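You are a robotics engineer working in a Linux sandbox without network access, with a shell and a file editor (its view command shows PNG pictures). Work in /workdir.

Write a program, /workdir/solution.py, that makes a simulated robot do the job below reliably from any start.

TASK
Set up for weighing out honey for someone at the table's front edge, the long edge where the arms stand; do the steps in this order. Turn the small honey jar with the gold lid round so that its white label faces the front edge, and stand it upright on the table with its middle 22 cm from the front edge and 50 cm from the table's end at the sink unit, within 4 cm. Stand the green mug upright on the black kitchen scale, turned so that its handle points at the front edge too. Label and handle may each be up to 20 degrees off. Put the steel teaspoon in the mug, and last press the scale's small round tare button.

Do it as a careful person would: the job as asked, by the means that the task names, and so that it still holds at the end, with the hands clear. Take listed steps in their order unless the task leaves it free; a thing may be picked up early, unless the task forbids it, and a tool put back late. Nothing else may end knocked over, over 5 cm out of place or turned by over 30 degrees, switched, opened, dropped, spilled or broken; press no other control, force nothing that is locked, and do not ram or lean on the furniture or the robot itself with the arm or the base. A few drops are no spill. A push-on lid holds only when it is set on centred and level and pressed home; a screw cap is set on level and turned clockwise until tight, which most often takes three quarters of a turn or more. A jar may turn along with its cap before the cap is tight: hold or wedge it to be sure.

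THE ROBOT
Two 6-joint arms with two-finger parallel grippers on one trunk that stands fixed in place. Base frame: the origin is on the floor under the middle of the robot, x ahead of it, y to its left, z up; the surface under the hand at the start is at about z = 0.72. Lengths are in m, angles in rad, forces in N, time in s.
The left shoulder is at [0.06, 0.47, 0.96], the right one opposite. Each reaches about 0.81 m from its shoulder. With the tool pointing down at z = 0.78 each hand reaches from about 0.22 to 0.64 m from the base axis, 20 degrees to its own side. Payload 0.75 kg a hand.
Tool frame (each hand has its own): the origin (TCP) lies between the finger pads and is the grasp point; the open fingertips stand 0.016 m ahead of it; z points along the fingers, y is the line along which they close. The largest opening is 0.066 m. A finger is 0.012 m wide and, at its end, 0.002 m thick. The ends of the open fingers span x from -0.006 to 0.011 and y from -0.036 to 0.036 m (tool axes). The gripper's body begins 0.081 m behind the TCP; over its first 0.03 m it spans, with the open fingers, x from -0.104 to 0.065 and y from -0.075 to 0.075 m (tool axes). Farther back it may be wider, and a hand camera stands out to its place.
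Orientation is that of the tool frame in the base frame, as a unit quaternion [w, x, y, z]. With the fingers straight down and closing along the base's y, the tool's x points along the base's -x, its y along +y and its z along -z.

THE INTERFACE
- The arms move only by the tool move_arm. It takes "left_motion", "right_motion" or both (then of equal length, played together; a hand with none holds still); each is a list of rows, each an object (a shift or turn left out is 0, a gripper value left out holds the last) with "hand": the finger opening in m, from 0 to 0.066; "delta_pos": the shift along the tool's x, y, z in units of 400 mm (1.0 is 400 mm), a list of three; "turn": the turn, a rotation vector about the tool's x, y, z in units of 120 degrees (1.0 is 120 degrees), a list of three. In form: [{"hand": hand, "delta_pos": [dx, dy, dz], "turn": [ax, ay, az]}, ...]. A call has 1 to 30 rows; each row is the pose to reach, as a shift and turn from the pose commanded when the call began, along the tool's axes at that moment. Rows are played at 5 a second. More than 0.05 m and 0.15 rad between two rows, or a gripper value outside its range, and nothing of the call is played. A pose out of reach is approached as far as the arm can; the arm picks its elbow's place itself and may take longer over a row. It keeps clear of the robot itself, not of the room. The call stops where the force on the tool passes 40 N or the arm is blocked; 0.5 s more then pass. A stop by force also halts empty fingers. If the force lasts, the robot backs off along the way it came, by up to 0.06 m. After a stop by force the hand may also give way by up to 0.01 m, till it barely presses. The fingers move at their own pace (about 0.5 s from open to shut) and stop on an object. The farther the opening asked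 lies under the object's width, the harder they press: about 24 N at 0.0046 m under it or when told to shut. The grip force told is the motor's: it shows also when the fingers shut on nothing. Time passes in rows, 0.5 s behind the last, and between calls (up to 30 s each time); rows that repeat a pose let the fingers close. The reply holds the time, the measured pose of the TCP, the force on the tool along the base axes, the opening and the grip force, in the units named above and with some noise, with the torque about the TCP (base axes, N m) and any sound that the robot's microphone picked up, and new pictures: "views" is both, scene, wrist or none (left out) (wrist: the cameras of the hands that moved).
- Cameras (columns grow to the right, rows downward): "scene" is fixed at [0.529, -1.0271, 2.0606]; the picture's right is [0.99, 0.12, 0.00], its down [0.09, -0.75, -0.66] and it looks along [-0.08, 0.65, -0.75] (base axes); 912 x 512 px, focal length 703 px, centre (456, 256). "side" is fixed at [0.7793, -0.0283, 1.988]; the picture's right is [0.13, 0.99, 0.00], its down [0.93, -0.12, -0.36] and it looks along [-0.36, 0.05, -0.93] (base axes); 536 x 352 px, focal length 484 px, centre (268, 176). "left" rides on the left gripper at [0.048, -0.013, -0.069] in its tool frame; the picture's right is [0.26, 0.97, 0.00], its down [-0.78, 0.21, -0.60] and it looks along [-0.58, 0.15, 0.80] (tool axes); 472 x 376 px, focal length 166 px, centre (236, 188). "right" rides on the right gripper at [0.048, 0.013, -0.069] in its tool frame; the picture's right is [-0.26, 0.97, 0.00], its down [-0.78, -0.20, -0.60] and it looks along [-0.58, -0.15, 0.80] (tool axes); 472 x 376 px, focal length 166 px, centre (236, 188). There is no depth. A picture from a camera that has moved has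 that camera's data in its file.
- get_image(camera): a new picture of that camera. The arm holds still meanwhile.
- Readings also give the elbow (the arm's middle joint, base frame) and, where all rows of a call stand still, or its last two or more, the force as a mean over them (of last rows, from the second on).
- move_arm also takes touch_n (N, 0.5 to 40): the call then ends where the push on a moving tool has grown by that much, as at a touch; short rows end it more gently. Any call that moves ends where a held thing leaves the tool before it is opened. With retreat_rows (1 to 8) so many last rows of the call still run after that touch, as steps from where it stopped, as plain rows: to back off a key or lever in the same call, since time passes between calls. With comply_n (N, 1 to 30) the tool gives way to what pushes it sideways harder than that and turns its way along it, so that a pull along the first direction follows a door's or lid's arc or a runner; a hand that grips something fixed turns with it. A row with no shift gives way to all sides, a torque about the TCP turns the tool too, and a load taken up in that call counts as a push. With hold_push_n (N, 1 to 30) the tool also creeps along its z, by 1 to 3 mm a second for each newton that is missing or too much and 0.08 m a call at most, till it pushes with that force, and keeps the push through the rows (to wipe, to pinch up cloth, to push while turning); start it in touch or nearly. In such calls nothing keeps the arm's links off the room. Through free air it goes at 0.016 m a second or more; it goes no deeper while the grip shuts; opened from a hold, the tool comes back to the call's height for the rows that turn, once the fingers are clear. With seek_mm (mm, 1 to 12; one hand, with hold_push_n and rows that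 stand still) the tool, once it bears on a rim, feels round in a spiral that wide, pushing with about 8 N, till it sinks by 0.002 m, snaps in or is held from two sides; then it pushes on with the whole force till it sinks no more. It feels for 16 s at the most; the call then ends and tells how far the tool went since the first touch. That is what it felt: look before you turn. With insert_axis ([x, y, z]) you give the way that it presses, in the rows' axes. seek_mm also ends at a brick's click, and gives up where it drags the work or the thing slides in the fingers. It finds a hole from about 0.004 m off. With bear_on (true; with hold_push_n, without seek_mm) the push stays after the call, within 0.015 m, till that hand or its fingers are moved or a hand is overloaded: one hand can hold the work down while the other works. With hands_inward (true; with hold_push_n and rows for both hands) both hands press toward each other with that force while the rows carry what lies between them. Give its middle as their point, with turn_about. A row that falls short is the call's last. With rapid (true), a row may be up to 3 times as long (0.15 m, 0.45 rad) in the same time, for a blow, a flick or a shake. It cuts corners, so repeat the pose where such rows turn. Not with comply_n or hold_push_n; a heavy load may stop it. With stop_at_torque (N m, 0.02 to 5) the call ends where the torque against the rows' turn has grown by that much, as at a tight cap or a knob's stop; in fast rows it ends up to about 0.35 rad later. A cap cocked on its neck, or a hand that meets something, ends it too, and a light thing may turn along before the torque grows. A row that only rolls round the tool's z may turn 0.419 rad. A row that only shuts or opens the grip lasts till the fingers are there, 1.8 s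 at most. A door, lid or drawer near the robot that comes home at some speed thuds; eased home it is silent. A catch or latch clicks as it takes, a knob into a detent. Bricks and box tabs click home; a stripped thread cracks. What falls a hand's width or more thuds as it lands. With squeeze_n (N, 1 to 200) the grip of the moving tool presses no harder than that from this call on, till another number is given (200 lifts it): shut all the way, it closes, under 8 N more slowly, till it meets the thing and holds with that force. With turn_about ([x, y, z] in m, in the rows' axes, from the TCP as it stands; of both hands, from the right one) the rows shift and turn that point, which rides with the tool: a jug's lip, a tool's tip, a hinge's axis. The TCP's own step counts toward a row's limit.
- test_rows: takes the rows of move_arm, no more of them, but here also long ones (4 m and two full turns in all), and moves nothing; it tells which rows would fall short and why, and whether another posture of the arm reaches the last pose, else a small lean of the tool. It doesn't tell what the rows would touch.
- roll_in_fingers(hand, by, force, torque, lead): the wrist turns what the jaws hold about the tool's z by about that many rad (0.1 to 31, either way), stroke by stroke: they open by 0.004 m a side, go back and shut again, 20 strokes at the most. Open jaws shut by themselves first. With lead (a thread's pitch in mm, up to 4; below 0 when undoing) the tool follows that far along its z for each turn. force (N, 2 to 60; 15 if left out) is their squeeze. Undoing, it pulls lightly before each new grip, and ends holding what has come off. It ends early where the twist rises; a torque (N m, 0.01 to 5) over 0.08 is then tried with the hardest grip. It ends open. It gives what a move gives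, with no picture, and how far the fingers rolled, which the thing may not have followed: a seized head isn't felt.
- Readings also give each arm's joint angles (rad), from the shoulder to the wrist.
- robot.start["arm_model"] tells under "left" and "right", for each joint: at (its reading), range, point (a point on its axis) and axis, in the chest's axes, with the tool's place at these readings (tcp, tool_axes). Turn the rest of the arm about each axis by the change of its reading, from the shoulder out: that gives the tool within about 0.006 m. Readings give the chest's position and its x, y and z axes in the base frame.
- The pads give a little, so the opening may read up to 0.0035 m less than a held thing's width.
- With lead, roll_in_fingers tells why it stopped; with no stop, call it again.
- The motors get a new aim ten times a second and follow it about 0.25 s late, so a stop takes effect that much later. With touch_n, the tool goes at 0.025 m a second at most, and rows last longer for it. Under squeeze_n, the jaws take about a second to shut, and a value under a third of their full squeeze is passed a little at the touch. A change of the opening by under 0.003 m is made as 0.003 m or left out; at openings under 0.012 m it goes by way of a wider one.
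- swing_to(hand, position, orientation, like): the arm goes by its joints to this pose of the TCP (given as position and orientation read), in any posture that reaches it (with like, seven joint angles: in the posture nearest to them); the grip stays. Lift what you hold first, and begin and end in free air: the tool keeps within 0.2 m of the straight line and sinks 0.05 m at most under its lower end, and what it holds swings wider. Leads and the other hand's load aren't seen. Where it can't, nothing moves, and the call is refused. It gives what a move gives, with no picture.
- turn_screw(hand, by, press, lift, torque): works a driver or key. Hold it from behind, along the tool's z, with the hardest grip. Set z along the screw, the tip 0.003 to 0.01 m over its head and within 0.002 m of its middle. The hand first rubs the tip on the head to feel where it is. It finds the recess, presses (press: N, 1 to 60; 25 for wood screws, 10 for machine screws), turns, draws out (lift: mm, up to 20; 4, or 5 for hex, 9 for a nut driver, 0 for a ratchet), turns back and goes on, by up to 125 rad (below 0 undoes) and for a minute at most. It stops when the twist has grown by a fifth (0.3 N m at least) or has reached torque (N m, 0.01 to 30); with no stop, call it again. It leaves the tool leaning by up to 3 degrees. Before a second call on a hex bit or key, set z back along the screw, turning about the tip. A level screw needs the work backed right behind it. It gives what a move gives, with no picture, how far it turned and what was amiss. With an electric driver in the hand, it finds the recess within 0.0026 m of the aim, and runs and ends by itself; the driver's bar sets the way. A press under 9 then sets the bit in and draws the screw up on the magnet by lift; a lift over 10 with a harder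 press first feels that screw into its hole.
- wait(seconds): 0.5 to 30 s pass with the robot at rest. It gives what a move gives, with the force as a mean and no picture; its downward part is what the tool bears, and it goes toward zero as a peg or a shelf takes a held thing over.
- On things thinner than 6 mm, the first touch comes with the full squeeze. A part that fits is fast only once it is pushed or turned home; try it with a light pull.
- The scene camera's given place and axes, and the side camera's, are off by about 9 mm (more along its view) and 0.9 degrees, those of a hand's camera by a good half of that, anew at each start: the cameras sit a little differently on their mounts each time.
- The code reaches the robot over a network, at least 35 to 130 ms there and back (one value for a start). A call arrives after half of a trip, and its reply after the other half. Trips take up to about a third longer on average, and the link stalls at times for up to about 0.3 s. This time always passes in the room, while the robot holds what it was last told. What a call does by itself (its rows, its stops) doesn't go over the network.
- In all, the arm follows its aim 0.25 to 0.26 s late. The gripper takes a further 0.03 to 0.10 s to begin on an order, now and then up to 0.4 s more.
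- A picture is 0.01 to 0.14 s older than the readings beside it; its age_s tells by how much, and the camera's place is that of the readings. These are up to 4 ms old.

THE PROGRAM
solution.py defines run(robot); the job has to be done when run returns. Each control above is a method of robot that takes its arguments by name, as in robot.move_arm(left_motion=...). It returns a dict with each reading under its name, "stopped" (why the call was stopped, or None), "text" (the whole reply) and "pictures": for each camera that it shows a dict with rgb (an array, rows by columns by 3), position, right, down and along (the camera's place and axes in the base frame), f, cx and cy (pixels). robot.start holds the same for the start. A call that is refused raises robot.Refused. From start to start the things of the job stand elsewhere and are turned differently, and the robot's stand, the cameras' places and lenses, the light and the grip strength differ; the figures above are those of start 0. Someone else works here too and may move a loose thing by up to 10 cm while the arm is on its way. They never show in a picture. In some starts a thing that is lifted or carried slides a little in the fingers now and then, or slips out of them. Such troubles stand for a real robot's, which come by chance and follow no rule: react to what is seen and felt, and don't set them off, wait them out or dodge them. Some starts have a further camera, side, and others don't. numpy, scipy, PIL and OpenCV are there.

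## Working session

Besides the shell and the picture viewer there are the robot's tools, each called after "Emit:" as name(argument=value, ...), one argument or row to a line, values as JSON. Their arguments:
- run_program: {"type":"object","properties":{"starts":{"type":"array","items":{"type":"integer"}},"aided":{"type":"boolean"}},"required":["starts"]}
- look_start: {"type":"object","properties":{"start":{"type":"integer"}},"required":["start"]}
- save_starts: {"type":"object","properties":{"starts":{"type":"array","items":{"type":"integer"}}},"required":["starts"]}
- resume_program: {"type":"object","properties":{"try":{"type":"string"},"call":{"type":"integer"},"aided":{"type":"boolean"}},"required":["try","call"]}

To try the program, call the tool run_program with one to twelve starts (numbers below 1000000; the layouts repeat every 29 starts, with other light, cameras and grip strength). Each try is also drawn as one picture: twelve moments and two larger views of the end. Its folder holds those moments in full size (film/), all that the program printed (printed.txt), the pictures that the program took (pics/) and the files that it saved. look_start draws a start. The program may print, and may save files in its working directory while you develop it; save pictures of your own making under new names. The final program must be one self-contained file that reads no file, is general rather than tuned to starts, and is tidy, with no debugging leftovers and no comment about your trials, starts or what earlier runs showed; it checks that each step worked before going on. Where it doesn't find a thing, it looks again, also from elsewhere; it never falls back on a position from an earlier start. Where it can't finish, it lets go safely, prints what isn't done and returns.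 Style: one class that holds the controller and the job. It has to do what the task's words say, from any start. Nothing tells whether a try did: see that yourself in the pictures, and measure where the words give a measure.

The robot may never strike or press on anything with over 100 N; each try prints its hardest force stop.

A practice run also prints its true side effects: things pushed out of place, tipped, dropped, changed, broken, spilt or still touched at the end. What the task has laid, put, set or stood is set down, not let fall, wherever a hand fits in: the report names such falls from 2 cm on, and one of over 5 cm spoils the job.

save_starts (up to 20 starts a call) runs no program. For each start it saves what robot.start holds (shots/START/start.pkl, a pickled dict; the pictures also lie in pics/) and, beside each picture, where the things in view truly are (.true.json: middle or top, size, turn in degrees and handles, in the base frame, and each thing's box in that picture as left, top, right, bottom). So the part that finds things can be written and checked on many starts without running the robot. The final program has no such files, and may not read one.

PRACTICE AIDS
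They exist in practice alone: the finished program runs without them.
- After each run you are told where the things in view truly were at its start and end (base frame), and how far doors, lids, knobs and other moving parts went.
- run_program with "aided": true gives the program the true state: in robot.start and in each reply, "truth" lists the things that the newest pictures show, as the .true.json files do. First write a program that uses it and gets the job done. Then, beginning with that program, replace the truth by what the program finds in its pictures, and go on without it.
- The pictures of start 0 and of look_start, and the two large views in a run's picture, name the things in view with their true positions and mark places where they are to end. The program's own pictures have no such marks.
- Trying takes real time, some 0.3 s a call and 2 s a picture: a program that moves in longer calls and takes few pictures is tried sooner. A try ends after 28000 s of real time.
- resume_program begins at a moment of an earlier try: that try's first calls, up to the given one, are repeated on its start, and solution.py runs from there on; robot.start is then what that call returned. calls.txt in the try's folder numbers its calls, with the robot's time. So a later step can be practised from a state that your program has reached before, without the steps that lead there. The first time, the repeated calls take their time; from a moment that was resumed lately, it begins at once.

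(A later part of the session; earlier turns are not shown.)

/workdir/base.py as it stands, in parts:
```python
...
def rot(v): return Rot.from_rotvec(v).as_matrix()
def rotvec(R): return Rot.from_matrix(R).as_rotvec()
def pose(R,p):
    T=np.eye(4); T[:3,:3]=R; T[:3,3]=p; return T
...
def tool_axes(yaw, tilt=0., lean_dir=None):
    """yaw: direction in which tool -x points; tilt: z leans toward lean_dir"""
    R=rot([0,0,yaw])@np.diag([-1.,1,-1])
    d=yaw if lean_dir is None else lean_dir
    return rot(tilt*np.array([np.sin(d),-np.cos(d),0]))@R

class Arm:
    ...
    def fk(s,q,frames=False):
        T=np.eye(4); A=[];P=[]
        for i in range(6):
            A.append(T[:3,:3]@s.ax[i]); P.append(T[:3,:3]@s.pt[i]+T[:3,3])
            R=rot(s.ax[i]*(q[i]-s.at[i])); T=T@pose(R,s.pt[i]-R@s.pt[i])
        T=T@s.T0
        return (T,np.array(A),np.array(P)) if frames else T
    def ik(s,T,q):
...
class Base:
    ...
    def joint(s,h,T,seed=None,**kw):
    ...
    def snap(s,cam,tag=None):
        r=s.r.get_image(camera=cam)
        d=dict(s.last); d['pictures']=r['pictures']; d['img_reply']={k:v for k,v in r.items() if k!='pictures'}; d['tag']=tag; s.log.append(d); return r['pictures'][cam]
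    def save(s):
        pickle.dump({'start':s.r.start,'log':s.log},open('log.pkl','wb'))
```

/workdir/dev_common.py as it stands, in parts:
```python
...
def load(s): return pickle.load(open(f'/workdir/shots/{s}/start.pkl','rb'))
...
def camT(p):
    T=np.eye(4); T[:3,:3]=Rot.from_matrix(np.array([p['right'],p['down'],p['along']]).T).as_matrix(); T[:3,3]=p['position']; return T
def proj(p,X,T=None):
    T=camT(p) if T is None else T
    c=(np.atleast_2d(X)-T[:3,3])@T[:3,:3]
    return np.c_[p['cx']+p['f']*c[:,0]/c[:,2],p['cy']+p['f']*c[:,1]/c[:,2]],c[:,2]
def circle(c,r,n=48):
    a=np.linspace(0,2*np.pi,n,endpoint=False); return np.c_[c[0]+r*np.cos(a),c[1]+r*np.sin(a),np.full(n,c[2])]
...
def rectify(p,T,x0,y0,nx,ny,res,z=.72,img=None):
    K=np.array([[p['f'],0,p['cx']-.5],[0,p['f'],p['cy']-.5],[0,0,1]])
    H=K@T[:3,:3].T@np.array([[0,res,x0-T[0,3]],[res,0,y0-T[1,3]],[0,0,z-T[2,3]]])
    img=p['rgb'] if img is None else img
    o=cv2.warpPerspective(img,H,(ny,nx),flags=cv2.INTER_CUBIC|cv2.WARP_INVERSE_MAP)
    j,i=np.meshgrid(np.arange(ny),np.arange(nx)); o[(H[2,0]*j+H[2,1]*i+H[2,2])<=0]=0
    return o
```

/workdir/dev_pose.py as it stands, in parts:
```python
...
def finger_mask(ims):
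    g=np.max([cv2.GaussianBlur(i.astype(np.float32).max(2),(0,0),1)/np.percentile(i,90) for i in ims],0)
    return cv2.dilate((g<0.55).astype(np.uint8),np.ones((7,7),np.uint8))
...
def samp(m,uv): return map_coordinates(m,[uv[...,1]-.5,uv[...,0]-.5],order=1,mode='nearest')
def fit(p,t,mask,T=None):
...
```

View /workdir/v/a.png

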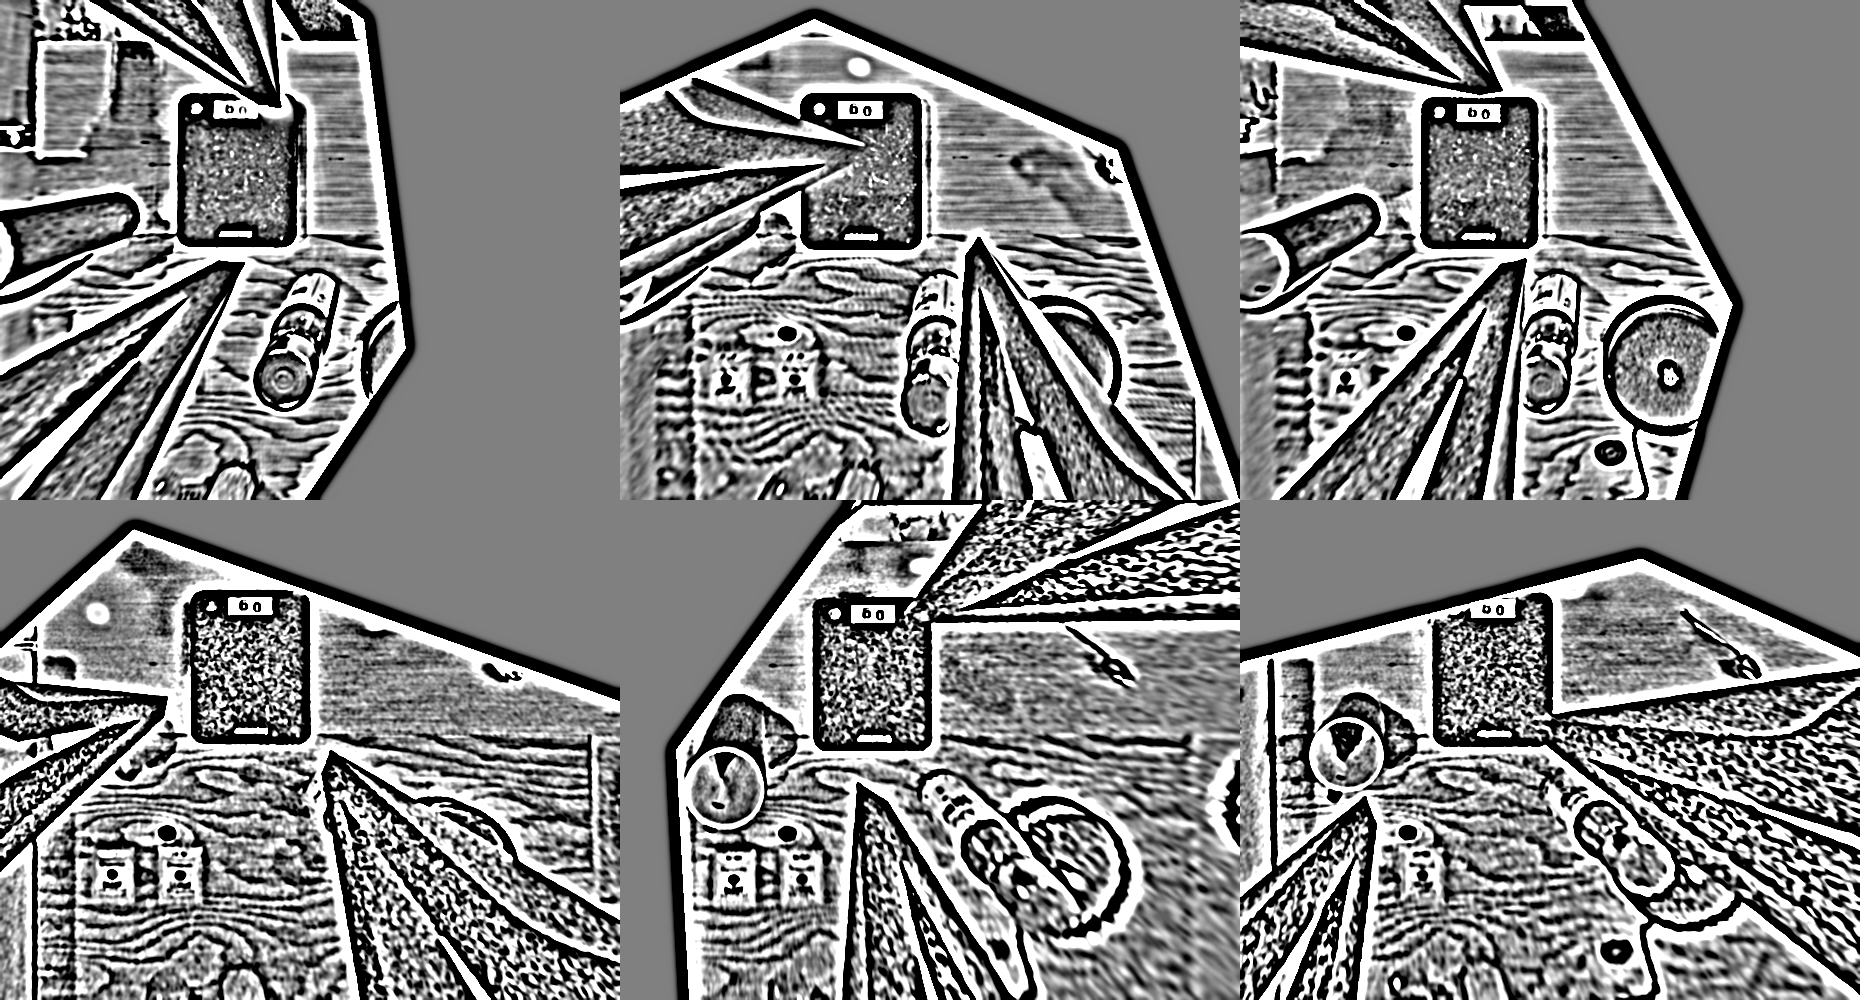

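```bash
cd /workdir; cat > dev_ba.py <<'E'
from dev_pose import *
import scipy.sparse as sp
RES=.0015
def woodmask(rgb):
    f=cv2.GaussianBlur(rgb.astype(np.float32),(0,0),1.2); s=f.sum(2)+1
    y=(np.minimum(f[...,0],f[...,1])-f[...,2])/s; rg=(f[...,0]-f[...,1])/s
    return ((y>.05)&(rg>-.02)&(rg<.13)&(s>120)).astype(np.uint8)
def prep(p,T,fm,t):
    tb=t['pale worktable top']['top']; x0=tb[0]-.36; y0=tb[1]-.715; nx=480; ny=640
    m=cv2.erode(woodmask(p['rgb'])*(1-fm),np.ones((3,3),np.uint8)); m[:2]=0;m[-2:]=0;m[:,:2]=0;m[:,-2:]=0
    for n,r,h in(('honey jar',.04,.1),('teaspoon',.075,.015)):
        c=t[n]['centre']; uv,z=proj(p,np.vstack([circle([c[0],c[1],.72],r),circle([c[0],c[1],.72+h],r)]),T)
        if (z>.02).all(): cv2.fillConvexPoly(m,cv2.convexHull(uv.astype(np.int32)),0)
    g=np.log(p['rgb'].astype(np.float32).sum(2)+10); g=cv2.GaussianBlur(g,(0,0),.5)
    G=rectify(p,T,x0,y0,nx,ny,RES,img=g); M=(rectify(p,T,x0,y0,nx,ny,RES,img=m.astype(np.float32))>.95).astype(np.float32)
    j,i=np.meshgrid(np.arange(ny),np.arange(nx)); d=np.sqrt((x0+i*RES-T[0,3])**2+(y0+j*RES-T[1,3])**2+(T[2,3]-.72)**2)
    M*=d*d/(T[2,3]-.72)/p['f']<.009
    def nb(s): return cv2.GaussianBlur(G*M,(0,0),s)/(cv2.GaussianBlur(M,(0,0),s)+1e-6)
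    return dict(B=(np.clip(nb(1.1)-nb(4),-.06,.06)*M).astype(np.float32),M=M,x0=x0,y0=y0,T=T,p=p)
def match(a,b,S,R=14):
    both=cv2.blur(a['M']*b['M'],(2*R+1,2*R+1)); out=[]
    for i in range(R+S,both.shape[0]-R-S,20):
        for j in range(R+S,both.shape[1]-R-S,20):
            if both[i,j]<.85: continue
            c=cv2.matchTemplate(b['B'][i-R-S:i+R+S+1,j-R-S:j+R+S+1],a['B'][i-R:i+R+1,j-R:j+R+1],cv2.TM_CCORR_NORMED)
            u,v=np.unravel_index(c.argmax(),c.shape)
            if c[u,v]<.55 or min(u,v)<1 or max(u,v)>2*S-1: continue
            g=np.array([c[u+1,v]-c[u-1,v],c[u,v+1]-c[u,v-1]])/2; xy=(c[u+1,v+1]+c[u-1,v-1]-c[u+1,v-1]-c[u-1,v+1])/4
            H=-np.array([[c[u+1,v]+c[u-1,v]-2*c[u,v],xy],[xy,c[u,v+1]+c[u,v-1]-2*c[u,v]]]); w,V=np.linalg.eigh(H)
            if w[0]<=.003: continue
            d=np.linalg.solve(H,g)
            if np.abs(d).max()>1: continue
            XA=np.array([a['x0']+i*RES,a['y0']+j*RES,.72]); XB=XA+RES*np.array([u-S+d[0],v-S+d[1],0])
            ra=(XA-a['T'][:3,3])@a['T'][:3,:3]; rb=(XB-b['T'][:3,3])@b['T'][:3,:3]
            out.append(np.r_[ra/ra[2],rb/rb[2],((V*np.sqrt(w/(1.02-c[u,v]))).T/RES*2).ravel()])
    return np.array(out).reshape(-1,10)
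def hit(T,r,z=.72):
    d=r@T[:3,:3].T; return T[:3,3]+d*((z-T[2,3])/d[:,2])[:,None]
def mres(Ta,Tb,m): return np.einsum('nij,nj->ni',m[:,6:].reshape(-1,2,2),(hit(Ta,m[:,:3])-hit(Tb,m[:,3:6]))[:,:2]).ravel()
def display(p,T,t):
    """edge points of the display + T mark"""
    s=t['kitchen scale']['centre']; g=cv2.GaussianBlur(p['rgb'].astype(np.float32).mean(2),(0,0),.6)
    out=[]
    c=np.array([s[0]-.086,s[1],.738]); hs=(.014,.034)
    for ax in(0,1):
        for sg in(-1,1):
            for k in np.linspace(-.7,.7,5):
                X=c.copy(); X[ax]+=sg*hs[ax]; X[1-ax]+=k*hs[1-ax]; n=np.zeros(3); n[ax]=sg
                ss=np.arange(-.005,.0081,.0002); uv,z=proj(p,X+ss[:,None]*n,T)
                if z.min()<.02 or uv.min()<2 or uv[:,0].max()>470 or uv[:,1].max()>374: continue
                pr=samp(g,uv); d=pr[:-8]-pr[8:]; m=d.argmax()
                if d[m]>15 and pr[min(m+20,len(pr)-1)]<60: out.append([*( (uv[m+4]-[p['cx'],p['cy']])/p['f']),1,ax,sg])
    return np.array(out).reshape(-1,5)
def lm(blocks,n,iters=15,x=None):
    x=np.zeros(n) if x is None else x
    for it in range(iters):
        H=np.zeros((n,n)); g=np.zeros(n); cost=0
        for idx,f,c in blocks:
            r=f(x[idx]); J=np.array([(f(x[idx]+1e-6*e)-r)/1e-6 for e in np.eye(len(idx))]).T
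            w=1/(1+(r/c)**2); H[np.ix_(idx,idx)]+=J.T@(J*w[:,None]); g[idx]+=J.T@(w*r); cost+=(c*c*np.log1p((r/c)**2)).sum()
        x=x-np.linalg.solve(H,g)
    return x,H,cost
if __name__=='__main__':
    import sys
    run=sys.argv[1]; D=pickle.load(open(run+'/log.pkl','rb')); t={x['name']:x for x in D['start']['truth']}
    F=pickle.load(open(run+'/fit.pkl','rb')); N=len(F); P=[f['d']['pictures'][f['h']] for f in F]; Ts=[f['T'] for f in F]
    fm={h:finger_mask([p['rgb'] for p,f in zip(P,F) if f['h']==h]) for h in set(f['h'] for f in F)}
    sc=np.array(t['kitchen scale']['centre'])
    for S in (14,6,3):
        A=[prep(p,T,fm[f['h']],t) for p,T,f in zip(P,Ts,F)]; blocks=[]; MM={}
        def TT(i,x): return Ts[i]@pose(rot(x[:3]),x[3:])
        for i in range(N):
            for j in range(i):
                m=match(A[i],A[j],S)
                if len(m)>3: MM[i,j]=m; blocks.append((np.r_[6*i:6*i+6,6*j:6*j+6],lambda x,i=i,j=j,m=m:mres(TT(i,x[:6]),TT(j,x[6:]),m),1.))
            blocks.append((np.r_[6*i:6*i+6],lambda x,i=i:np.r_[x[:3]/.05,(TT(i,x)[:3,3]-P[i]['position'])/.01],100.))
            X,e,n,w,r0=F[i]['obs']; k=(w==1)&(X[:,2]>.73)
            if k.any(): blocks.append((np.r_[6*i:6*i+6],lambda x,i=i,X=X[k],e=e[k],n=n[k]:((proj(P[i],X,TT(i,x))[0]-e)*n).sum(1)/.5,1.))
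            dp=display(P[i],Ts[i],t)
            if len(dp):
                def fd(x,i=i,dp=dp):
                    X=hit(TT(i,x[:6]),dp[:,:3],.738)-sc; ax=dp[:,3].astype(int)
                    return (X[np.arange(len(ax)),ax]-(np.array([-.086+x[6],0])[ax]+dp[:,4]*(np.array([.014,.034])+x[7:9])[ax]))/.0005
                blocks.append((np.r_[6*i:6*i+6,6*N:6*N+3],fd,1.))
        x,H,cost=lm(blocks,6*N+3,8); print(S,sum(map(len,MM.values())),cost,x[-3:])
        Ts=[TT(i,x[6*i:6*i+6]) for i in range(N)]
    r=np.concatenate([mres(Ts[i],Ts[j],m) for (i,j),m in MM.items()]); print('median res',np.median(np.abs(r)))
    C=np.linalg.inv(H)
    for i,(f,T,p) in enumerate(zip(F,Ts,P)):
        h=f['h'];d=f['d'];T0=camT(p);o=d[h+'_orientation']; Tt=pose(Rot.from_quat([*o[1:],o[0]]).as_matrix(),d[h+'_position']); Tr=T@np.linalg.inv(T0)@Tt; sd=np.sqrt(np.diag(C))[6*i:6*i+6]
        f['Tba']=T; f['cov']=C[6*i:6*i+6,6*i:6*i+6]
        print(h,'rot(base)',np.round(np.degrees(rotvec(T[:3,:3]@T0[:3,:3].T)),1),'tcp',np.round(1000*(Tr[:3,3]-Tt[:3,3]),1),'sd',np.round(np.degrees(sd[:3]).max(),2),np.round(1000*sd[3:].max(),1),np.round(d[h+'_joint angles'],2))
    pickle.dump(F,open(run+'/ba.pkl','wb'))
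    tb=t['pale worktable top']['top']
    for z,name in((.72,'a'),(.738,'b')):
        acc=0;wt=0
        for f,p,T in zip(F,P,Ts):
            a=(tb[0]-.42,tb[1]-.78,850,1200,.001,z); m=rectify(p,T,*a,img=1.-fm[f['h']].astype(np.float32)).clip(0,1)
            acc=acc+rectify(p,T,*a)*m[...,None]; wt=wt+m
        Image.fromarray((acc/(wt[...,None]+1e-3)).clip(0,255).astype(np.uint8)).save(f'v/{name}.png')
E
time python3 dev_ba.py runs/003_start0
```

```text
14 16285 9843.89031100344 [-0.0004697  -0.0015631  -0.00327992]
6 17494 8328.198076800283 [-0.00042792 -0.00159604 -0.00342846]
3 16700 6497.050662431589 [-0.00040015 -0.00161411 -0.00341617]
median res 0.2717758256234862
left rot(base) [ 1.8 -2.  -1.2] tcp [ 4.6 -4.4 -0.9] sd 0.02 0.1 [ 0.86  0.4   0.    1.5   0.04  1.05 -0.85]
left rot(base) [ 1.3 -2.  -1.1] tcp [ 5.3  1.2 -1.1] sd 0.02 0.1 [ 0.91  0.53  0.    1.24 -0.04  0.94  1.17]
left rot(base) [ 1.5 -2.  -1. ] tcp [ 8.  -0.  -1.5] sd 0.02 0.1 [0.94 0.51 0.   1.33 0.01 1.24 0.29]
left rot(base) [ 0.9 -2.4 -0.4] tcp [ 7.8 -1.   2.5] sd 0.03 0.2 [ 1.16  0.62  0.    0.92 -0.28  1.49  0.87]
left rot(base) [ 1.7 -2.  -0.3] tcp [ 8.6  1.2 -0.2] sd 0.03 0.2 [ 0.85  0.76  0.    0.75 -0.07  1.57  0.57]
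left rot(base) [ 1.2 -2.4 -0.3] tcp [ 6.5 -6.1  2.3] sd 0.02 0.2 [ 1.11  0.8   0.    0.7  -0.32  1.46 -0.21]
left rot(base) [ 0.6 -2.3 -1.4] tcp [5.9 0.8 2.4] sd 0.03 0.2 [ 1.19  0.43  0.    1.45 -0.37  1.1   1.48]
left rot(base) [ 1.3 -2.2 -0.3] tcp [ 7.8 -3.5  2.3] sd 0.03 0.2 [ 1.03  0.63  0.    0.86 -0.18  1.37  0.28]
left rot(base) [ 1.5 -2.3 -0.9] tcp [ 6.9 -3.8 -0.5] sd 0.02 0.2 [ 1.02  0.41  0.    1.36 -0.08  1.32 -0.31]
left rot(base) [ 1.2 -2.2 -0.9] tcp [ 3.2 -7.4  2. ] sd 0.03 0.2 [ 1.11  0.4   0.    1.32 -0.1   0.89 -0.35]
left rot(base) [ 1.5 -2.1 -0.8] tcp [ 4.  -5.9 -0.9] sd 0.03 0.2 [ 1.03  0.52  0.    1.21  0.18  0.93 -0.28]
left rot(base) [ 1.6 -2.3 -0.7] tcp [ 4.9 -4.9 -1.6] sd 0.03 0.2 [ 1.    0.5   0.    1.18  0.    1.4  -0.72]
right rot(base) [1.4 2.4 1.7] tcp [ 7.6 -7.7  4.2] sd 0.02 0.2 [0.62 0.44 0.   1.34 0.38 1.21 0.76]
right rot(base) [-0.4  2.9 -0.2] tcp [  9.3 -11.1   0.4] sd 0.03 0.2 [ 0.75  0.17  0.    1.78 -0.26  0.81  0.69]
right rot(base) [-0.2  3.1  1.2] tcp [  8.4 -10.6   2.3] sd 0.03 0.2 [ 0.88  0.52  0.    1.06 -0.09  1.33  0.83]
right rot(base) [-0.   3.1  0.9] tcp [  7.7 -11.1   2.5] sd 0.03 0.2 [ 0.86  0.52  0.    1.24 -0.02  1.23  1.15]
right rot(base) [-0.6  2.8  0. ] tcp [ 7.8 -5.6  1.3] sd 0.03 0.2 [ 0.94  0.05  0.    2.   -0.11  0.72 -0.2 ]
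right rot(base) [-0.1  3.1  0.5] tcp [ 8.6 -8.2  1.7] sd 0.03 0.2 [ 0.78  0.25  0.    1.51 -0.16  1.07  0.41]
right rot(base) [0.6 3.1 1.3] tcp [ 7.8 -9.1  3.1] sd 0.03 0.1 [0.74 0.64 0.   1.08 0.09 1.31 0.87]
right rot(base) [-0.3  2.8  0.4] tcp [ 9.9 -7.3  2. ] sd 0.03 0.2 [ 0.86  0.42  0.    1.5  -0.03  0.86  0.31]
right rot(base) [0.3 3.1 0.6] tcp [ 7.8 -6.9  2.1] sd 0.03 0.2 [ 0.74  0.13  0.    1.71 -0.02  1.02  0.27]
right rot(base) [-0.4  2.9  0.6] tcp [ 8.4 -7.7  2.5] sd 0.04 0.2 [ 0.98  0.27  0.    1.64 -0.    1.03  0.63]
right rot(base) [1.9 2.7 1.8] tcp [ 6.2 -0.9  6.8] sd 0.03 0.2 [ 0.54  0.38  0.    1.36  0.35  1.29 -0.83]
right rot(base) [0.1 3.3 0.5] tcp [ 8.  -6.1  2.5] sd 0.03 0.2 [ 0.82  0.44  0.    1.46 -0.09  1.13  0.12]
real	0m26.155s
user	0m26.800s
sys	0m0.257s
```

View /workdir/v/a.png

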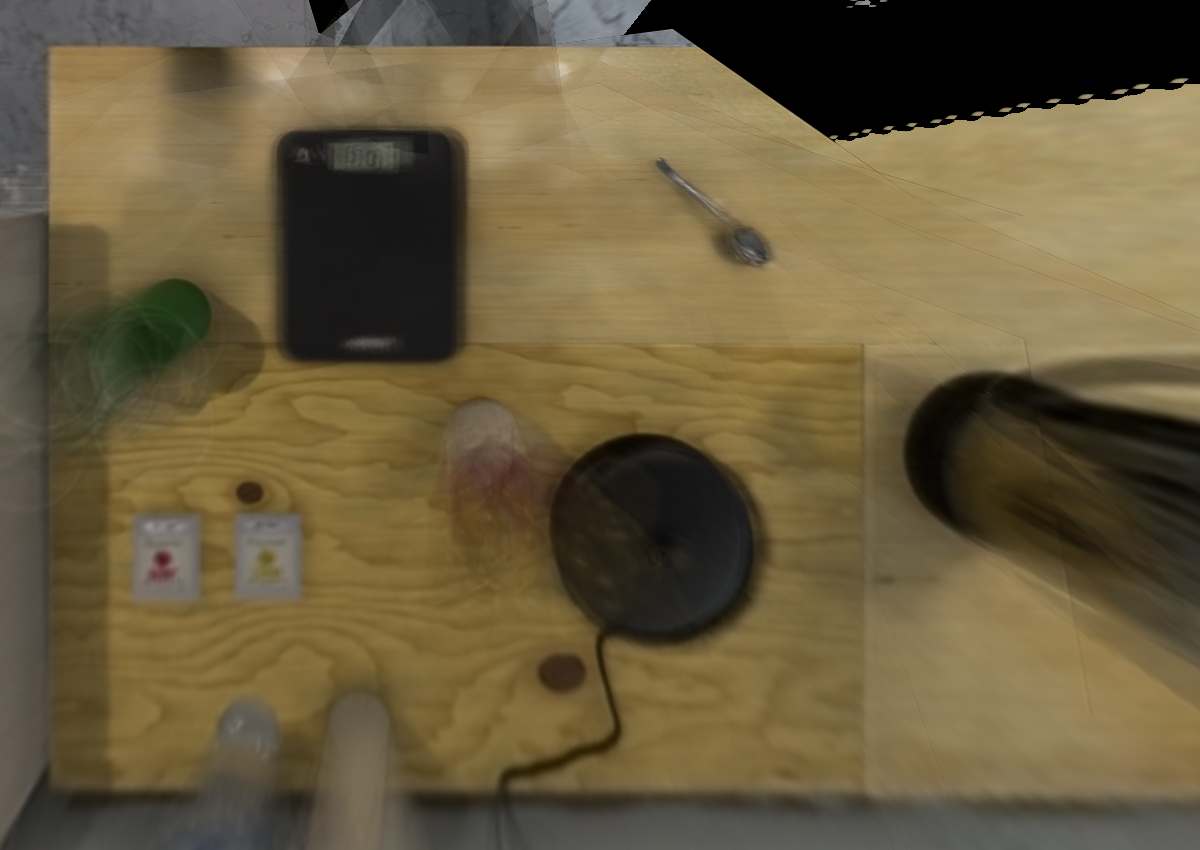

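```bash
cd /workdir; cat > dev_model.py <<'E'
from dev_pose import *
import sys
np.set_printoptions(linewidth=200,suppress=True,precision=2)
def grav(arm,q):
    T,A,P=arm.fk(q,True); S,E,W=P[1],P[2],P[4]
    ms=[(1,.8,(S+E)/2),(2,.75,(E+W)/2),(4,.1,W),(5,.7,W+(T[:3,3]-W)*.45-.01*T[:3,0])]
    return np.array([sum(m*9.81*np.cross(c-P[i],[0,0,-1])@A[i] for k,m,c in ms if k>=i) for i in range(6)])
for run in sys.argv[1:]:
  F=pickle.load(open(run+'/ba.pkl','rb')); D=pickle.load(open(run+'/log.pkl','rb'))
  for h in('left','right'):
    arm=Arm(D['start'],h); FF=[f for f in F if f['h']==h]; Q=[np.array(f['d'][h+'_joint angles'])[arm.idx] for f in FF]
    if not FF: continue
    G=[grav(arm,q) for q in Q]; R=[]
    for f in FF:
        d=f['d'];o=d[h+'_orientation']; Tt=pose(Rot.from_quat([*o[1:],o[0]]).as_matrix(),d[h+'_position']); R.append(np.linalg.inv(Tt)@camT(d['pictures'][h]))
    M=R[0]
    def res(x,mode):
        r=[]
        for f,q,g in zip(FF,Q,G):
            T=arm.fk(q+x[:6]+(x[12:18]*g if mode>0 else 0))@np.linalg.inv(arm.fk(q))@camT(f['d']['pictures'][h])@pose(rot(x[6:9]),x[9:12])
            r.append(np.r_[np.degrees(rotvec(f['Tba'][:3,:3]@T[:3,:3].T))*3,1000*(f['Tba'][:3,3]-T[:3,3])])
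        return np.r_[np.ravel(r),x[:6]/.05,x[6:9]/.01,x[9:12]/.005,x[12:]/.05]
    for mode in(0,1):
        r=least_squares(res,np.zeros(18),args=(mode,)); e=r.fun[:6*len(FF)].reshape(-1,6)/[3,3,3,1,1,1]
        print(run,h,mode,'off',np.degrees(r.x[:6]),'mount',np.degrees(r.x[6:9]),1000*r.x[9:12],'comp',np.degrees(r.x[12:]),'rms',e.std(0))
    if len(sys.argv)==2:
      for f,q,g in zip(FF,Q,G):
        Tt=f['Tba']@np.linalg.inv(camT(f['d']['pictures'][h])@pose(rot(r.x[6:9]),r.x[9:12]))@arm.fk(q)
        print(np.degrees(arm.ik(Tt,q)-q),g,q)
print(M)
E
python3 dev_model.py runs/003_start0
```

```text
runs/003_start0 left 0 off [ 0.8   0.25 -0.25 -2.8  -0.18  0.4 ] mount [ 0.27  0.02 -0.01] [1.33 3.87 4.22] comp [0. 0. 0. 0. 0. 0.] rms [0.03 0.05 0.05 0.46 0.74 0.3 ]
runs/003_start0 left 1 off [ 0.79  0.33  0.67 -2.8  -0.16  0.4 ] mount [ 0.29  0.01 -0.02] [1.32 4.17 3.64] comp [-0.   -0.   -0.26 -0.22 -0.5   0.2 ] rms [0.07 0.06 0.04 0.45 0.63 0.32]
[ 0.68  0.23 -0.13 -2.73 -0.25  0.3 ] [ 0.    6.71  3.45 -0.07  0.17 -0.01] [ 0.86  0.4   1.5   0.04  1.05 -0.85]
[ 0.84  0.41 -0.41 -2.91 -0.16  0.5 ] [0.   7.57 3.67 0.08 0.28 0.03] [ 0.91  0.53  1.24 -0.04  0.94  1.17]
[ 0.76  0.13  0.07 -2.83 -0.37  0.45] [0.   7.22 3.44 0.01 0.11 0.  ] [0.94 0.51 1.33 0.01 1.24 0.29]
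[ 0.84  0.51 -0.57 -2.89 -0.04  0.35] [ 0.    7.82  3.57  0.22  0.11 -0.01] [ 1.16  0.62  0.92 -0.28  1.49  0.87]
[ 0.76  0.42 -0.54 -2.88 -0.08  0.31] [ 0.    8.34  3.55  0.08  0.1  -0.  ] [ 0.85  0.76  0.75 -0.07  1.57  0.57]
[ 0.71  0.7  -0.94 -2.77  0.02  0.14] [ 0.    8.53  3.63  0.18  0.17 -0.02] [ 1.11  0.8   0.7  -0.32  1.46 -0.21]
[ 0.85  0.19  0.06 -2.91 -0.34  0.53] [0.   6.84 3.42 0.25 0.09 0.01] [ 1.19  0.43  1.45 -0.37  1.1   1.49]
[ 0.81  0.7  -1.06 -2.8   0.22  0.25] [ 0.    7.99  3.68  0.12  0.23 -0.01] [ 1.03  0.63  0.86 -0.17  1.37  0.28]
[ 0.76  0.18 -0.03 -2.8  -0.28  0.4 ] [ 0.    6.81  3.49  0.03  0.1  -0.01] [ 1.02  0.41  1.36 -0.08  1.32 -0.31]
[ 0.81  0.53 -0.6  -2.73 -0.04  0.36] [ 0.    7.09  3.78  0.02  0.36 -0.02] [ 1.11  0.41  1.32 -0.1   0.89 -0.35]
[ 0.88  0.55 -0.61 -2.89 -0.11  0.64] [ 0.    7.59  3.77 -0.1   0.34  0.  ] [ 1.03  0.52  1.21  0.18  0.93 -0.28]
[ 0.77  0.24 -0.14 -2.74 -0.24  0.37] [ 0.    7.28  3.52 -0.05  0.09 -0.  ] [ 1.    0.5   1.18  0.    1.4  -0.72]
runs/003_start0 right 0 off [-1.93  0.71 -1.67  2.8   3.16 -3.21] mount [0.06 0.3  0.09] [-0.86  4.1   2.62] comp [0. 0. 0. 0. 0. 0.] rms [0.25 0.17 0.1  0.58 1.49 0.69]
runs/003_start0 right 1 off [-1.89  1.17  1.49  2.78  3.07 -3.16] mount [0.1  0.28 0.09] [-1.28  4.71  1.57] comp [-0.   -0.05 -0.91 -1.07 -0.36  0.88] rms [0.32 0.14 0.07 0.46 1.34 0.48]
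[-1.71  1.37 -2.63  2.48  3.88 -2.53] [ 0.    7.01  3.53 -0.16  0.13  0.02] [0.62 0.44 1.33 0.38 1.21 0.76]
[-2.18  0.92 -1.61  3.26  2.58 -3.79] [0.   5.61 3.51 0.14 0.27 0.  ] [ 0.75  0.17  1.77 -0.26  0.81  0.69]
[-1.91  1.   -2.16  2.74  3.31 -3.21] [0.   7.48 3.64 0.1  0.19 0.01] [ 0.88  0.52  1.06 -0.09  1.33  0.83]
[-1.89  0.98 -2.08  2.67  3.45 -3.21] [0.   7.35 3.51 0.07 0.12 0.01] [ 0.86  0.52  1.24 -0.02  1.23  1.15]
[-2.35  0.44 -0.81  3.56  2.21 -4.25] [ 0.    4.77  3.36  0.02  0.28 -0.01] [ 0.94  0.05  2.   -0.11  0.72 -0.2 ]
[-2.02  0.98 -1.87  2.94  2.91 -3.39] [ 0.    6.18  3.64  0.11  0.24 -0.  ] [ 0.79  0.25  1.51 -0.16  1.07  0.41]
[-1.71  1.51 -3.04  2.55  3.98 -2.82] [ 0.    7.87  3.54 -0.    0.11  0.01] [0.74 0.64 1.07 0.09 1.31 0.87]
[-1.87  0.84 -1.79  3.03  3.09 -3.34] [0.   6.9  3.54 0.03 0.28 0.01] [ 0.86  0.41  1.5  -0.03  0.85  0.31]
[-2.12  0.89 -1.56  2.98  2.85 -3.49] [0.   5.46 3.56 0.03 0.23 0.  ] [ 0.74  0.13  1.71 -0.02  1.02  0.27]
[-1.9   0.54 -1.24  2.62  2.91 -3.2 ] [0.   6.09 3.44 0.04 0.18 0.01] [ 0.98  0.27  1.64 -0.    1.03  0.63]
[-1.76  1.28 -2.28  2.92  3.43 -2.81] [ 0.    6.73  3.53 -0.24  0.1   0.01] [ 0.54  0.38  1.36  0.35  1.29 -0.83]
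[-1.9   0.8  -1.68  2.72  2.91 -3.28] [ 0.    6.88  3.42  0.05  0.14 -0.  ] [ 0.81  0.44  1.46 -0.09  1.13  0.12]
[[-0.26 -0.77 -0.58  0.05]
 [ 0.97 -0.21 -0.15  0.01]
 [-0.   -0.6   0.8  -0.07]
 [ 0.    0.    0.    1.  ]]
```

```bash
cd /workdir; cat > exp1.py <<'E'
def run(robot):
    b=Base(robot); rng=np.random.default_rng(2)
    th={t['name']:t for t in robot.start['truth']}
    sc=np.array(th['kitchen scale']['centre'])
    try:
      for h,o,sg in (('left','right',1),('right','left',-1)):
        b.joint(o,pose(tool_axes(0),[.26,-sg*.47,1.08]))
        n=0
        while n<18:
            p=np.array([sc[0]+rng.uniform(-.1,.12),sc[1]+(rng.uniform(0.0,.32) if sg>0 else rng.uniform(-.2,.05)),rng.uniform(.92,1.02)])
            yaw=-sg*rng.uniform(-.8,2.0); 
            T=pose(tool_axes(yaw,rng.uniform(0,.6),rng.uniform(-3.14,3.14)),p)
            if b.arm[h].ik(T,b.q(h)) is None: continue
            n+=1
            b.joint(h,T); b.last=robot.wait(seconds=0.5)
            b.snap(h,h); b.log[-1]['target']=T
    finally: b.save()
E
cat base.py exp1.py > solution.py; cat > dev_model2.py <<'E'
from dev_pose import *
import sys
np.set_printoptions(linewidth=220,suppress=True,precision=2)
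def grav(arm,q):
    T,A,P=arm.fk(q,True); S,E,W=P[1],P[2],P[4]
    ms=[(1,.8,(S+E)/2),(2,.75,(E+W)/2),(4,.1,W),(5,.7,W+(T[:3,3]-W)*.45-.01*T[:3,0])]
    return np.array([sum(m*9.81*np.cross(c-P[i],[0,0,-1])@A[i] for k,m,c in ms if k>=i) for i in range(6)])
for run in sys.argv[1:]:
  F=pickle.load(open(run+'/ba.pkl','rb')); D=pickle.load(open(run+'/log.pkl','rb'))
  for h in('left','right'):
    arm=Arm(D['start'],h); FF=[f for f in F if f['h']==h and np.sqrt(f['cov'][3,3])<.001]; Q=[np.array(f['d'][h+'_joint angles'])[arm.idx] for f in FF]
    G=[grav(arm,q) for q in Q]
    def res(x,mode):
        r=[]
        for f,q,g in zip(FF,Q,G):
            T=arm.fk(q+x[:6]+(x[12:18]*g if mode=='grav' else 0))
            if mode=='split': T[:3,3]=arm.fk(q+x[12:18])[:3,3]
            if mode=='base': T=pose(rot(x[12:15]),arm.pt[1]-rot(x[12:15])@arm.pt[1]+x[15:18]*.3)@T
            if mode=='shift': T[:3,3]+=x[15:18]*.3
            if mode=='gain': T=arm.fk(q+x[:6]+x[12:18]*(q-arm.at))
            T=T@np.linalg.inv(arm.fk(q))@camT(f['d']['pictures'][h])@pose(rot(x[6:9]),x[9:12])
            r.append(np.r_[np.degrees(rotvec(f['Tba'][:3,:3]@T[:3,:3].T))*5,1000*(f['Tba'][:3,3]-T[:3,3])])
        return np.r_[np.ravel(r),x[:6]/.1,x[6:9]/.02,x[9:12]/.01,x[12:]/.1]
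    for mode in('plain','grav','split','base','shift','gain'):
        r=least_squares(res,np.zeros(18),args=(mode,),loss='soft_l1'); e=r.fun[:6*len(FF)].reshape(-1,6)/[5,5,5,1,1,1]
        print(run[5:],h,len(FF),mode,'off',np.degrees(r.x[:6]),'mnt',np.degrees(r.x[6:9]),1000*r.x[9:12],'x',np.degrees(r.x[12:]),'mad',1.48*np.median(np.abs(e),0))
E
python3 dev_model2.py runs/003_start0
```

```text
003_start0 left 12 plain off [ 0.79  0.29 -0.22 -2.81 -0.19  0.44] mnt [ 0.24 -0.02  0.  ] [1.33 4.21 3.9 ] x [0. 0. 0. 0. 0. 0.] mad [0.02 0.03 0.05 0.37 1.11 0.2 ]
003_start0 left 12 grav off [ 0.79  0.33  0.6  -2.8  -0.22  0.43] mnt [ 0.27 -0.01 -0.  ] [1.34 4.3  3.58] x [-0.    0.   -0.23 -0.22 -0.05  0.91] mad [0.04 0.04 0.05 0.36 1.   0.3 ]
003_start0 left 12 split off [ 0.72  0.19  0.19 -2.82 -0.47  0.36] mnt [ 0.22 -0.01 -0.06] [1.53 3.04 4.86] x [ 0.83 -0.14  0.3  -2.87 -0.82  0.  ] mad [0.03 0.02 0.04 0.34 0.84 0.61]
003_start0 left 12 base off [ 0.42  0.41  0.26 -2.65 -0.65  0.48] mnt [ 0.22 -0.02 -0.06] [1.6  2.47 5.53] x [ 0.02 -0.23 -0.42  0.11 -0.01  0.96] mad [0.03 0.02 0.05 0.32 0.48 0.26]
003_start0 left 12 shift off [ 0.8   0.34  0.26 -2.84 -0.67  0.48] mnt [ 0.21 -0.01 -0.05] [1.54 2.6  5.33] x [ 0.    0.    0.   -0.02 -0.08  0.97] mad [0.03 0.02 0.04 0.39 0.49 0.16]
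003_start0 left 12 gain off [ 0.78  0.19 -0.41 -2.76  0.06  0.38] mnt [0.26 0.01 0.01] [1.47 3.44 4.55] x [ 0.34  0.59  0.54  0.17  0.19 -0.02] mad [0.09 0.06 0.05 0.29 0.62 0.38]
003_start0 right 12 plain off [-1.83  0.82 -1.6   2.78  3.13 -3.15] mnt [-0.04  0.36  0.17] [-1.21  5.6   2.2 ] x [0. 0. 0. 0. 0. 0.] mad [0.17 0.13 0.08 0.73 1.1  1.23]
003_start0 right 12 grav off [-1.83  1.49 -0.21  2.82  3.32 -3.2 ] mnt [-0.02  0.31  0.14] [-1.35  6.25  1.21] x [-0.   -0.08 -0.38 -0.25 -2.01  3.38] mad [0.13 0.11 0.08 0.71 1.53 0.63]
003_start0 right 12 split off [-0.47 -0.16 -0.16  2.79  2.61 -1.91] mnt [-0.18  0.15  0.07] [-1.54  1.63  5.68] x [-1.88 -0.63 -0.09  2.83  1.09 -0.  ] mad [0.04 0.05 0.04 0.49 0.68 0.46]
003_start0 right 12 base off [-0.36  0.15 -0.32  2.47  2.7  -2.05] mnt [-0.17  0.15  0.03] [-0.47  3.86  2.86] x [ 0.43  0.07 -0.36  1.89 -0.68  0.13] mad [0.04 0.03 0.02 0.28 0.26 0.13]
003_start0 right 12 shift off [-0.66 -0.04 -0.36  2.79  2.7  -2.04] mnt [-0.16  0.2   0.06] [-0.46  4.21  2.59] x [-0.   -0.    0.    2.06 -0.9   0.12] mad [0.04 0.05 0.05 0.35 0.44 0.32]
003_start0 right 12 gain off [-1.76  0.93 -1.69  2.8   3.59 -3.11] mnt [-0.04  0.32  0.16] [-1.94  6.34  1.4 ] x [-0.01  0.53  1.15  0.15  1.55 -0.03] mad [0.14 0.11 0.08 0.79 0.92 0.7 ]
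```

Emit:
run_program(
  starts=[2,5],
  aided=true,
)

```text
start 2: the program ran to its end; ended at 146 s after 112 calls; force stops 0; side effects: none; picture: runs/004_start2/film.png
truly, at the start (base frame, m): honey jar middle [0.513, 0.198, 0.768], turned -31.0 degrees; pale worktable top top [0.578, 0.41, 0.72], turned -90.0 degrees; mug middle [0.488, -0.17, 0.767], turned 0.0 degrees; kitchen scale pan top [0.418, 0.0, 0.738], turned -90.0 degrees; teaspoon middle [0.446, 0.353, 0.727], turned 57.0 degrees; kitchen scale tare button middle [0.314, -0.055, 0.739], slid to -0.0 (shut 0.0, open 0.002); lid middle [0.513, 0.198, 0.812], turned -31.0 degrees; kitchen scale middle [0.4, 0.0, 0.729], turned -90.0 degrees; tear strip middle [0.671, -0.101, 0.725], turned -90.0 degrees; tear strip middle [0.672, -0.2, 0.725], turned -90.0 degrees
truly, at the end (base frame, m): honey jar middle [0.513, 0.198, 0.768], turned -31.0 degrees; pale worktable top top [0.578, 0.41, 0.72], turned -90.0 degrees; mug middle [0.488, -0.17, 0.767], turned 0.0 degrees; kitchen scale pan top [0.418, 0.0, 0.738], turned -90.0 degrees; teaspoon middle [0.446, 0.353, 0.727], turned 57.0 degrees; kitchen scale tare button middle [0.314, -0.055, 0.739], slid to -0.0 (shut 0.0, open 0.002); kitchen scale middle [0.4, 0.0, 0.729], turned -90.0 degrees; lid middle [0.513, 0.198, 0.812], turned -31.0 degrees; kettle switch middle [0.522, 0.548, 0.937], turned to 0.0 degrees (shut 0.0, open 14.0); tear strip middle [0.671, -0.101, 0.725], turned -90.0 degrees; kettle lid middle [0.609, 0.609, 0.926], turned to -0.0 degrees (shut 0.0, open 78.0); drink sachet middle [0.712, -0.1, 0.725], turned -90.0 degrees; kettle base middle [0.68, 0.27, 0.732], turned -90.0 degrees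; tear strip middle [0.672, -0.2, 0.725], turned -90.0 degrees
truly, parts that move: kitchen scale tare button slides from 0 (shut) to 2 (open) mm: -0 at the start, -0 to -0 on the way, -0 at the end; top left sink unit drawer slides from 0 (shut) to 475 (open) mm: 0 at the start, 0 to 0 on the way, 0 at the end; kettle switch turns from 0 (shut) to 14 (open) degrees: 0 at the start, 0 to 0 on the way, 0 at the end; kettle lid turns from 0 (shut) to 78 (open) degrees: -0 at the start, -0 to -0 on the way, -0 at the end

start 5: the program ran to its end; ended at 136 s after 110 calls; force stops 0; side effects: none; picture: runs/004_start5/film.png
truly, at the start (base frame, m): honey jar middle [0.584, 0.051, 0.768], turned -58.0 degrees; pale worktable top top [0.578, 0.36, 0.72], turned -90.0 degrees; mug middle [0.466, -0.271, 0.767], turned 45.0 degrees; kitchen scale pan top [0.418, -0.05, 0.738], turned -90.0 degrees; teaspoon middle [0.397, 0.282, 0.727], turned -142.0 degrees; kitchen scale tare button middle [0.314, -0.105, 0.739], slid to -0.0 (shut 0.0, open 0.002); lid middle [0.584, 0.051, 0.812], turned -58.0 degrees; kitchen scale middle [0.4, -0.05, 0.729], turned -90.0 degrees; kettle switch middle [0.522, 0.498, 0.937], turned to 0.0 degrees (shut 0.0, open 14.0)
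truly, at the end (base frame, m): honey jar middle [0.584, 0.051, 0.768], turned -58.0 degrees; pale worktable top top [0.578, 0.36, 0.72], turned -90.0 degrees; mug middle [0.466, -0.271, 0.767], turned 45.0 degrees; kitchen scale pan top [0.418, -0.05, 0.738], turned -90.0 degrees; teaspoon middle [0.397, 0.282, 0.727], turned -142.0 degrees; kitchen scale tare button middle [0.314, -0.105, 0.739], slid to -0.0 (shut 0.0, open 0.002); kitchen scale middle [0.4, -0.05, 0.729], turned -90.0 degrees; kettle switch middle [0.522, 0.498, 0.937], turned to 0.0 degrees (shut 0.0, open 14.0); lid middle [0.584, 0.051, 0.812], turned -58.0 degrees; tear strip middle [0.671, -0.151, 0.725], turned -90.0 degrees; tear strip middle [0.672, -0.25, 0.725], turned -90.0 degrees; drink sachet middle [0.712, -0.15, 0.725], turned -90.0 degrees; drink sachet middle [0.713, -0.25, 0.725], turned -90.0 degrees; kettle lid middle [0.609, 0.559, 0.926], turned to -0.0 degrees (shut 0.0, open 78.0); electric kettle middle [0.58, 0.539, 0.829], turned -145.0 degrees
truly, parts that move: kitchen scale tare button slides from 0 (shut) to 2 (open) mm: -0 at the start, -0 to -0 on the way, -0 at the end; kettle switch turns from 0 (shut) to 14 (open) degrees: 0 at the start, 0 to 0 on the way, 0 at the end; kettle lid turns from 0 (shut) to 78 (open) degrees: -0 at the start, -0 to -0 on the way, -0 at the end
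```

```bash
cd /workdir; ls runs; for r in runs/004_start2 runs/004_start5; do (python3 dev_pose.py $r >/dev/null; python3 dev_ba.py $r | head -4) & done; wait; python3 dev_model2.py runs/004_start2 runs/004_start5
```

```text
003_start0
004_start2
004_start5
14 30217 15715.825092936751 [-0.00066209 -0.00150865 -0.00322291]
6 32412 12796.436171249126 [-0.0006235  -0.00162648 -0.00343691]
3 31163 10445.942418033943 [-0.00063836 -0.0016321  -0.00342959]
median res 0.2500695740666995Traceback (most recent call last):
  File "/workdir/dev_pose.py", line 58, in <module>
    p=d['pictures'][h]; T,n,med,sd,obs=fit(p,t,mask); T0=camT(p)
                                       ~~~^^^^^^^^^^
  File "/workdir/dev_pose.py", line 49, in fit
    cov=np.linalg.inv(r.jac.T@r.jac)
    ainv = _umath_linalg.inv(a, signature=signature)
    raise LinAlgError("Singular matrix")
numpy.linalg.LinAlgError: Singular matrix
Traceback (most recent call last):
  File "/workdir/dev_ba.py", line 66, in <module>
    F=pickle.load(open(run+'/fit.pkl','rb')); N=len(F); P=[f['d']['pictures'][f['h']] for f in F]; Ts=[f['T'] for f in F]
                  ~~~~^^^^^^^^^^^^^^^^^^^^^
FileNotFoundError: [Errno 2] No such file or directory: 'runs/004_start2/fit.pkl'
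Traceback (most recent call last):
  File "/workdir/dev_model2.py", line 9, in <module>
    F=pickle.load(open(run+'/ba.pkl','rb')); D=pickle.load(open(run+'/log.pkl','rb'))
                  ~~~~^^^^^^^^^^^^^^^^^^^^
FileNotFoundError: [Errno 2] No such file or directory: 'runs/004_start2/ba.pkl'
```

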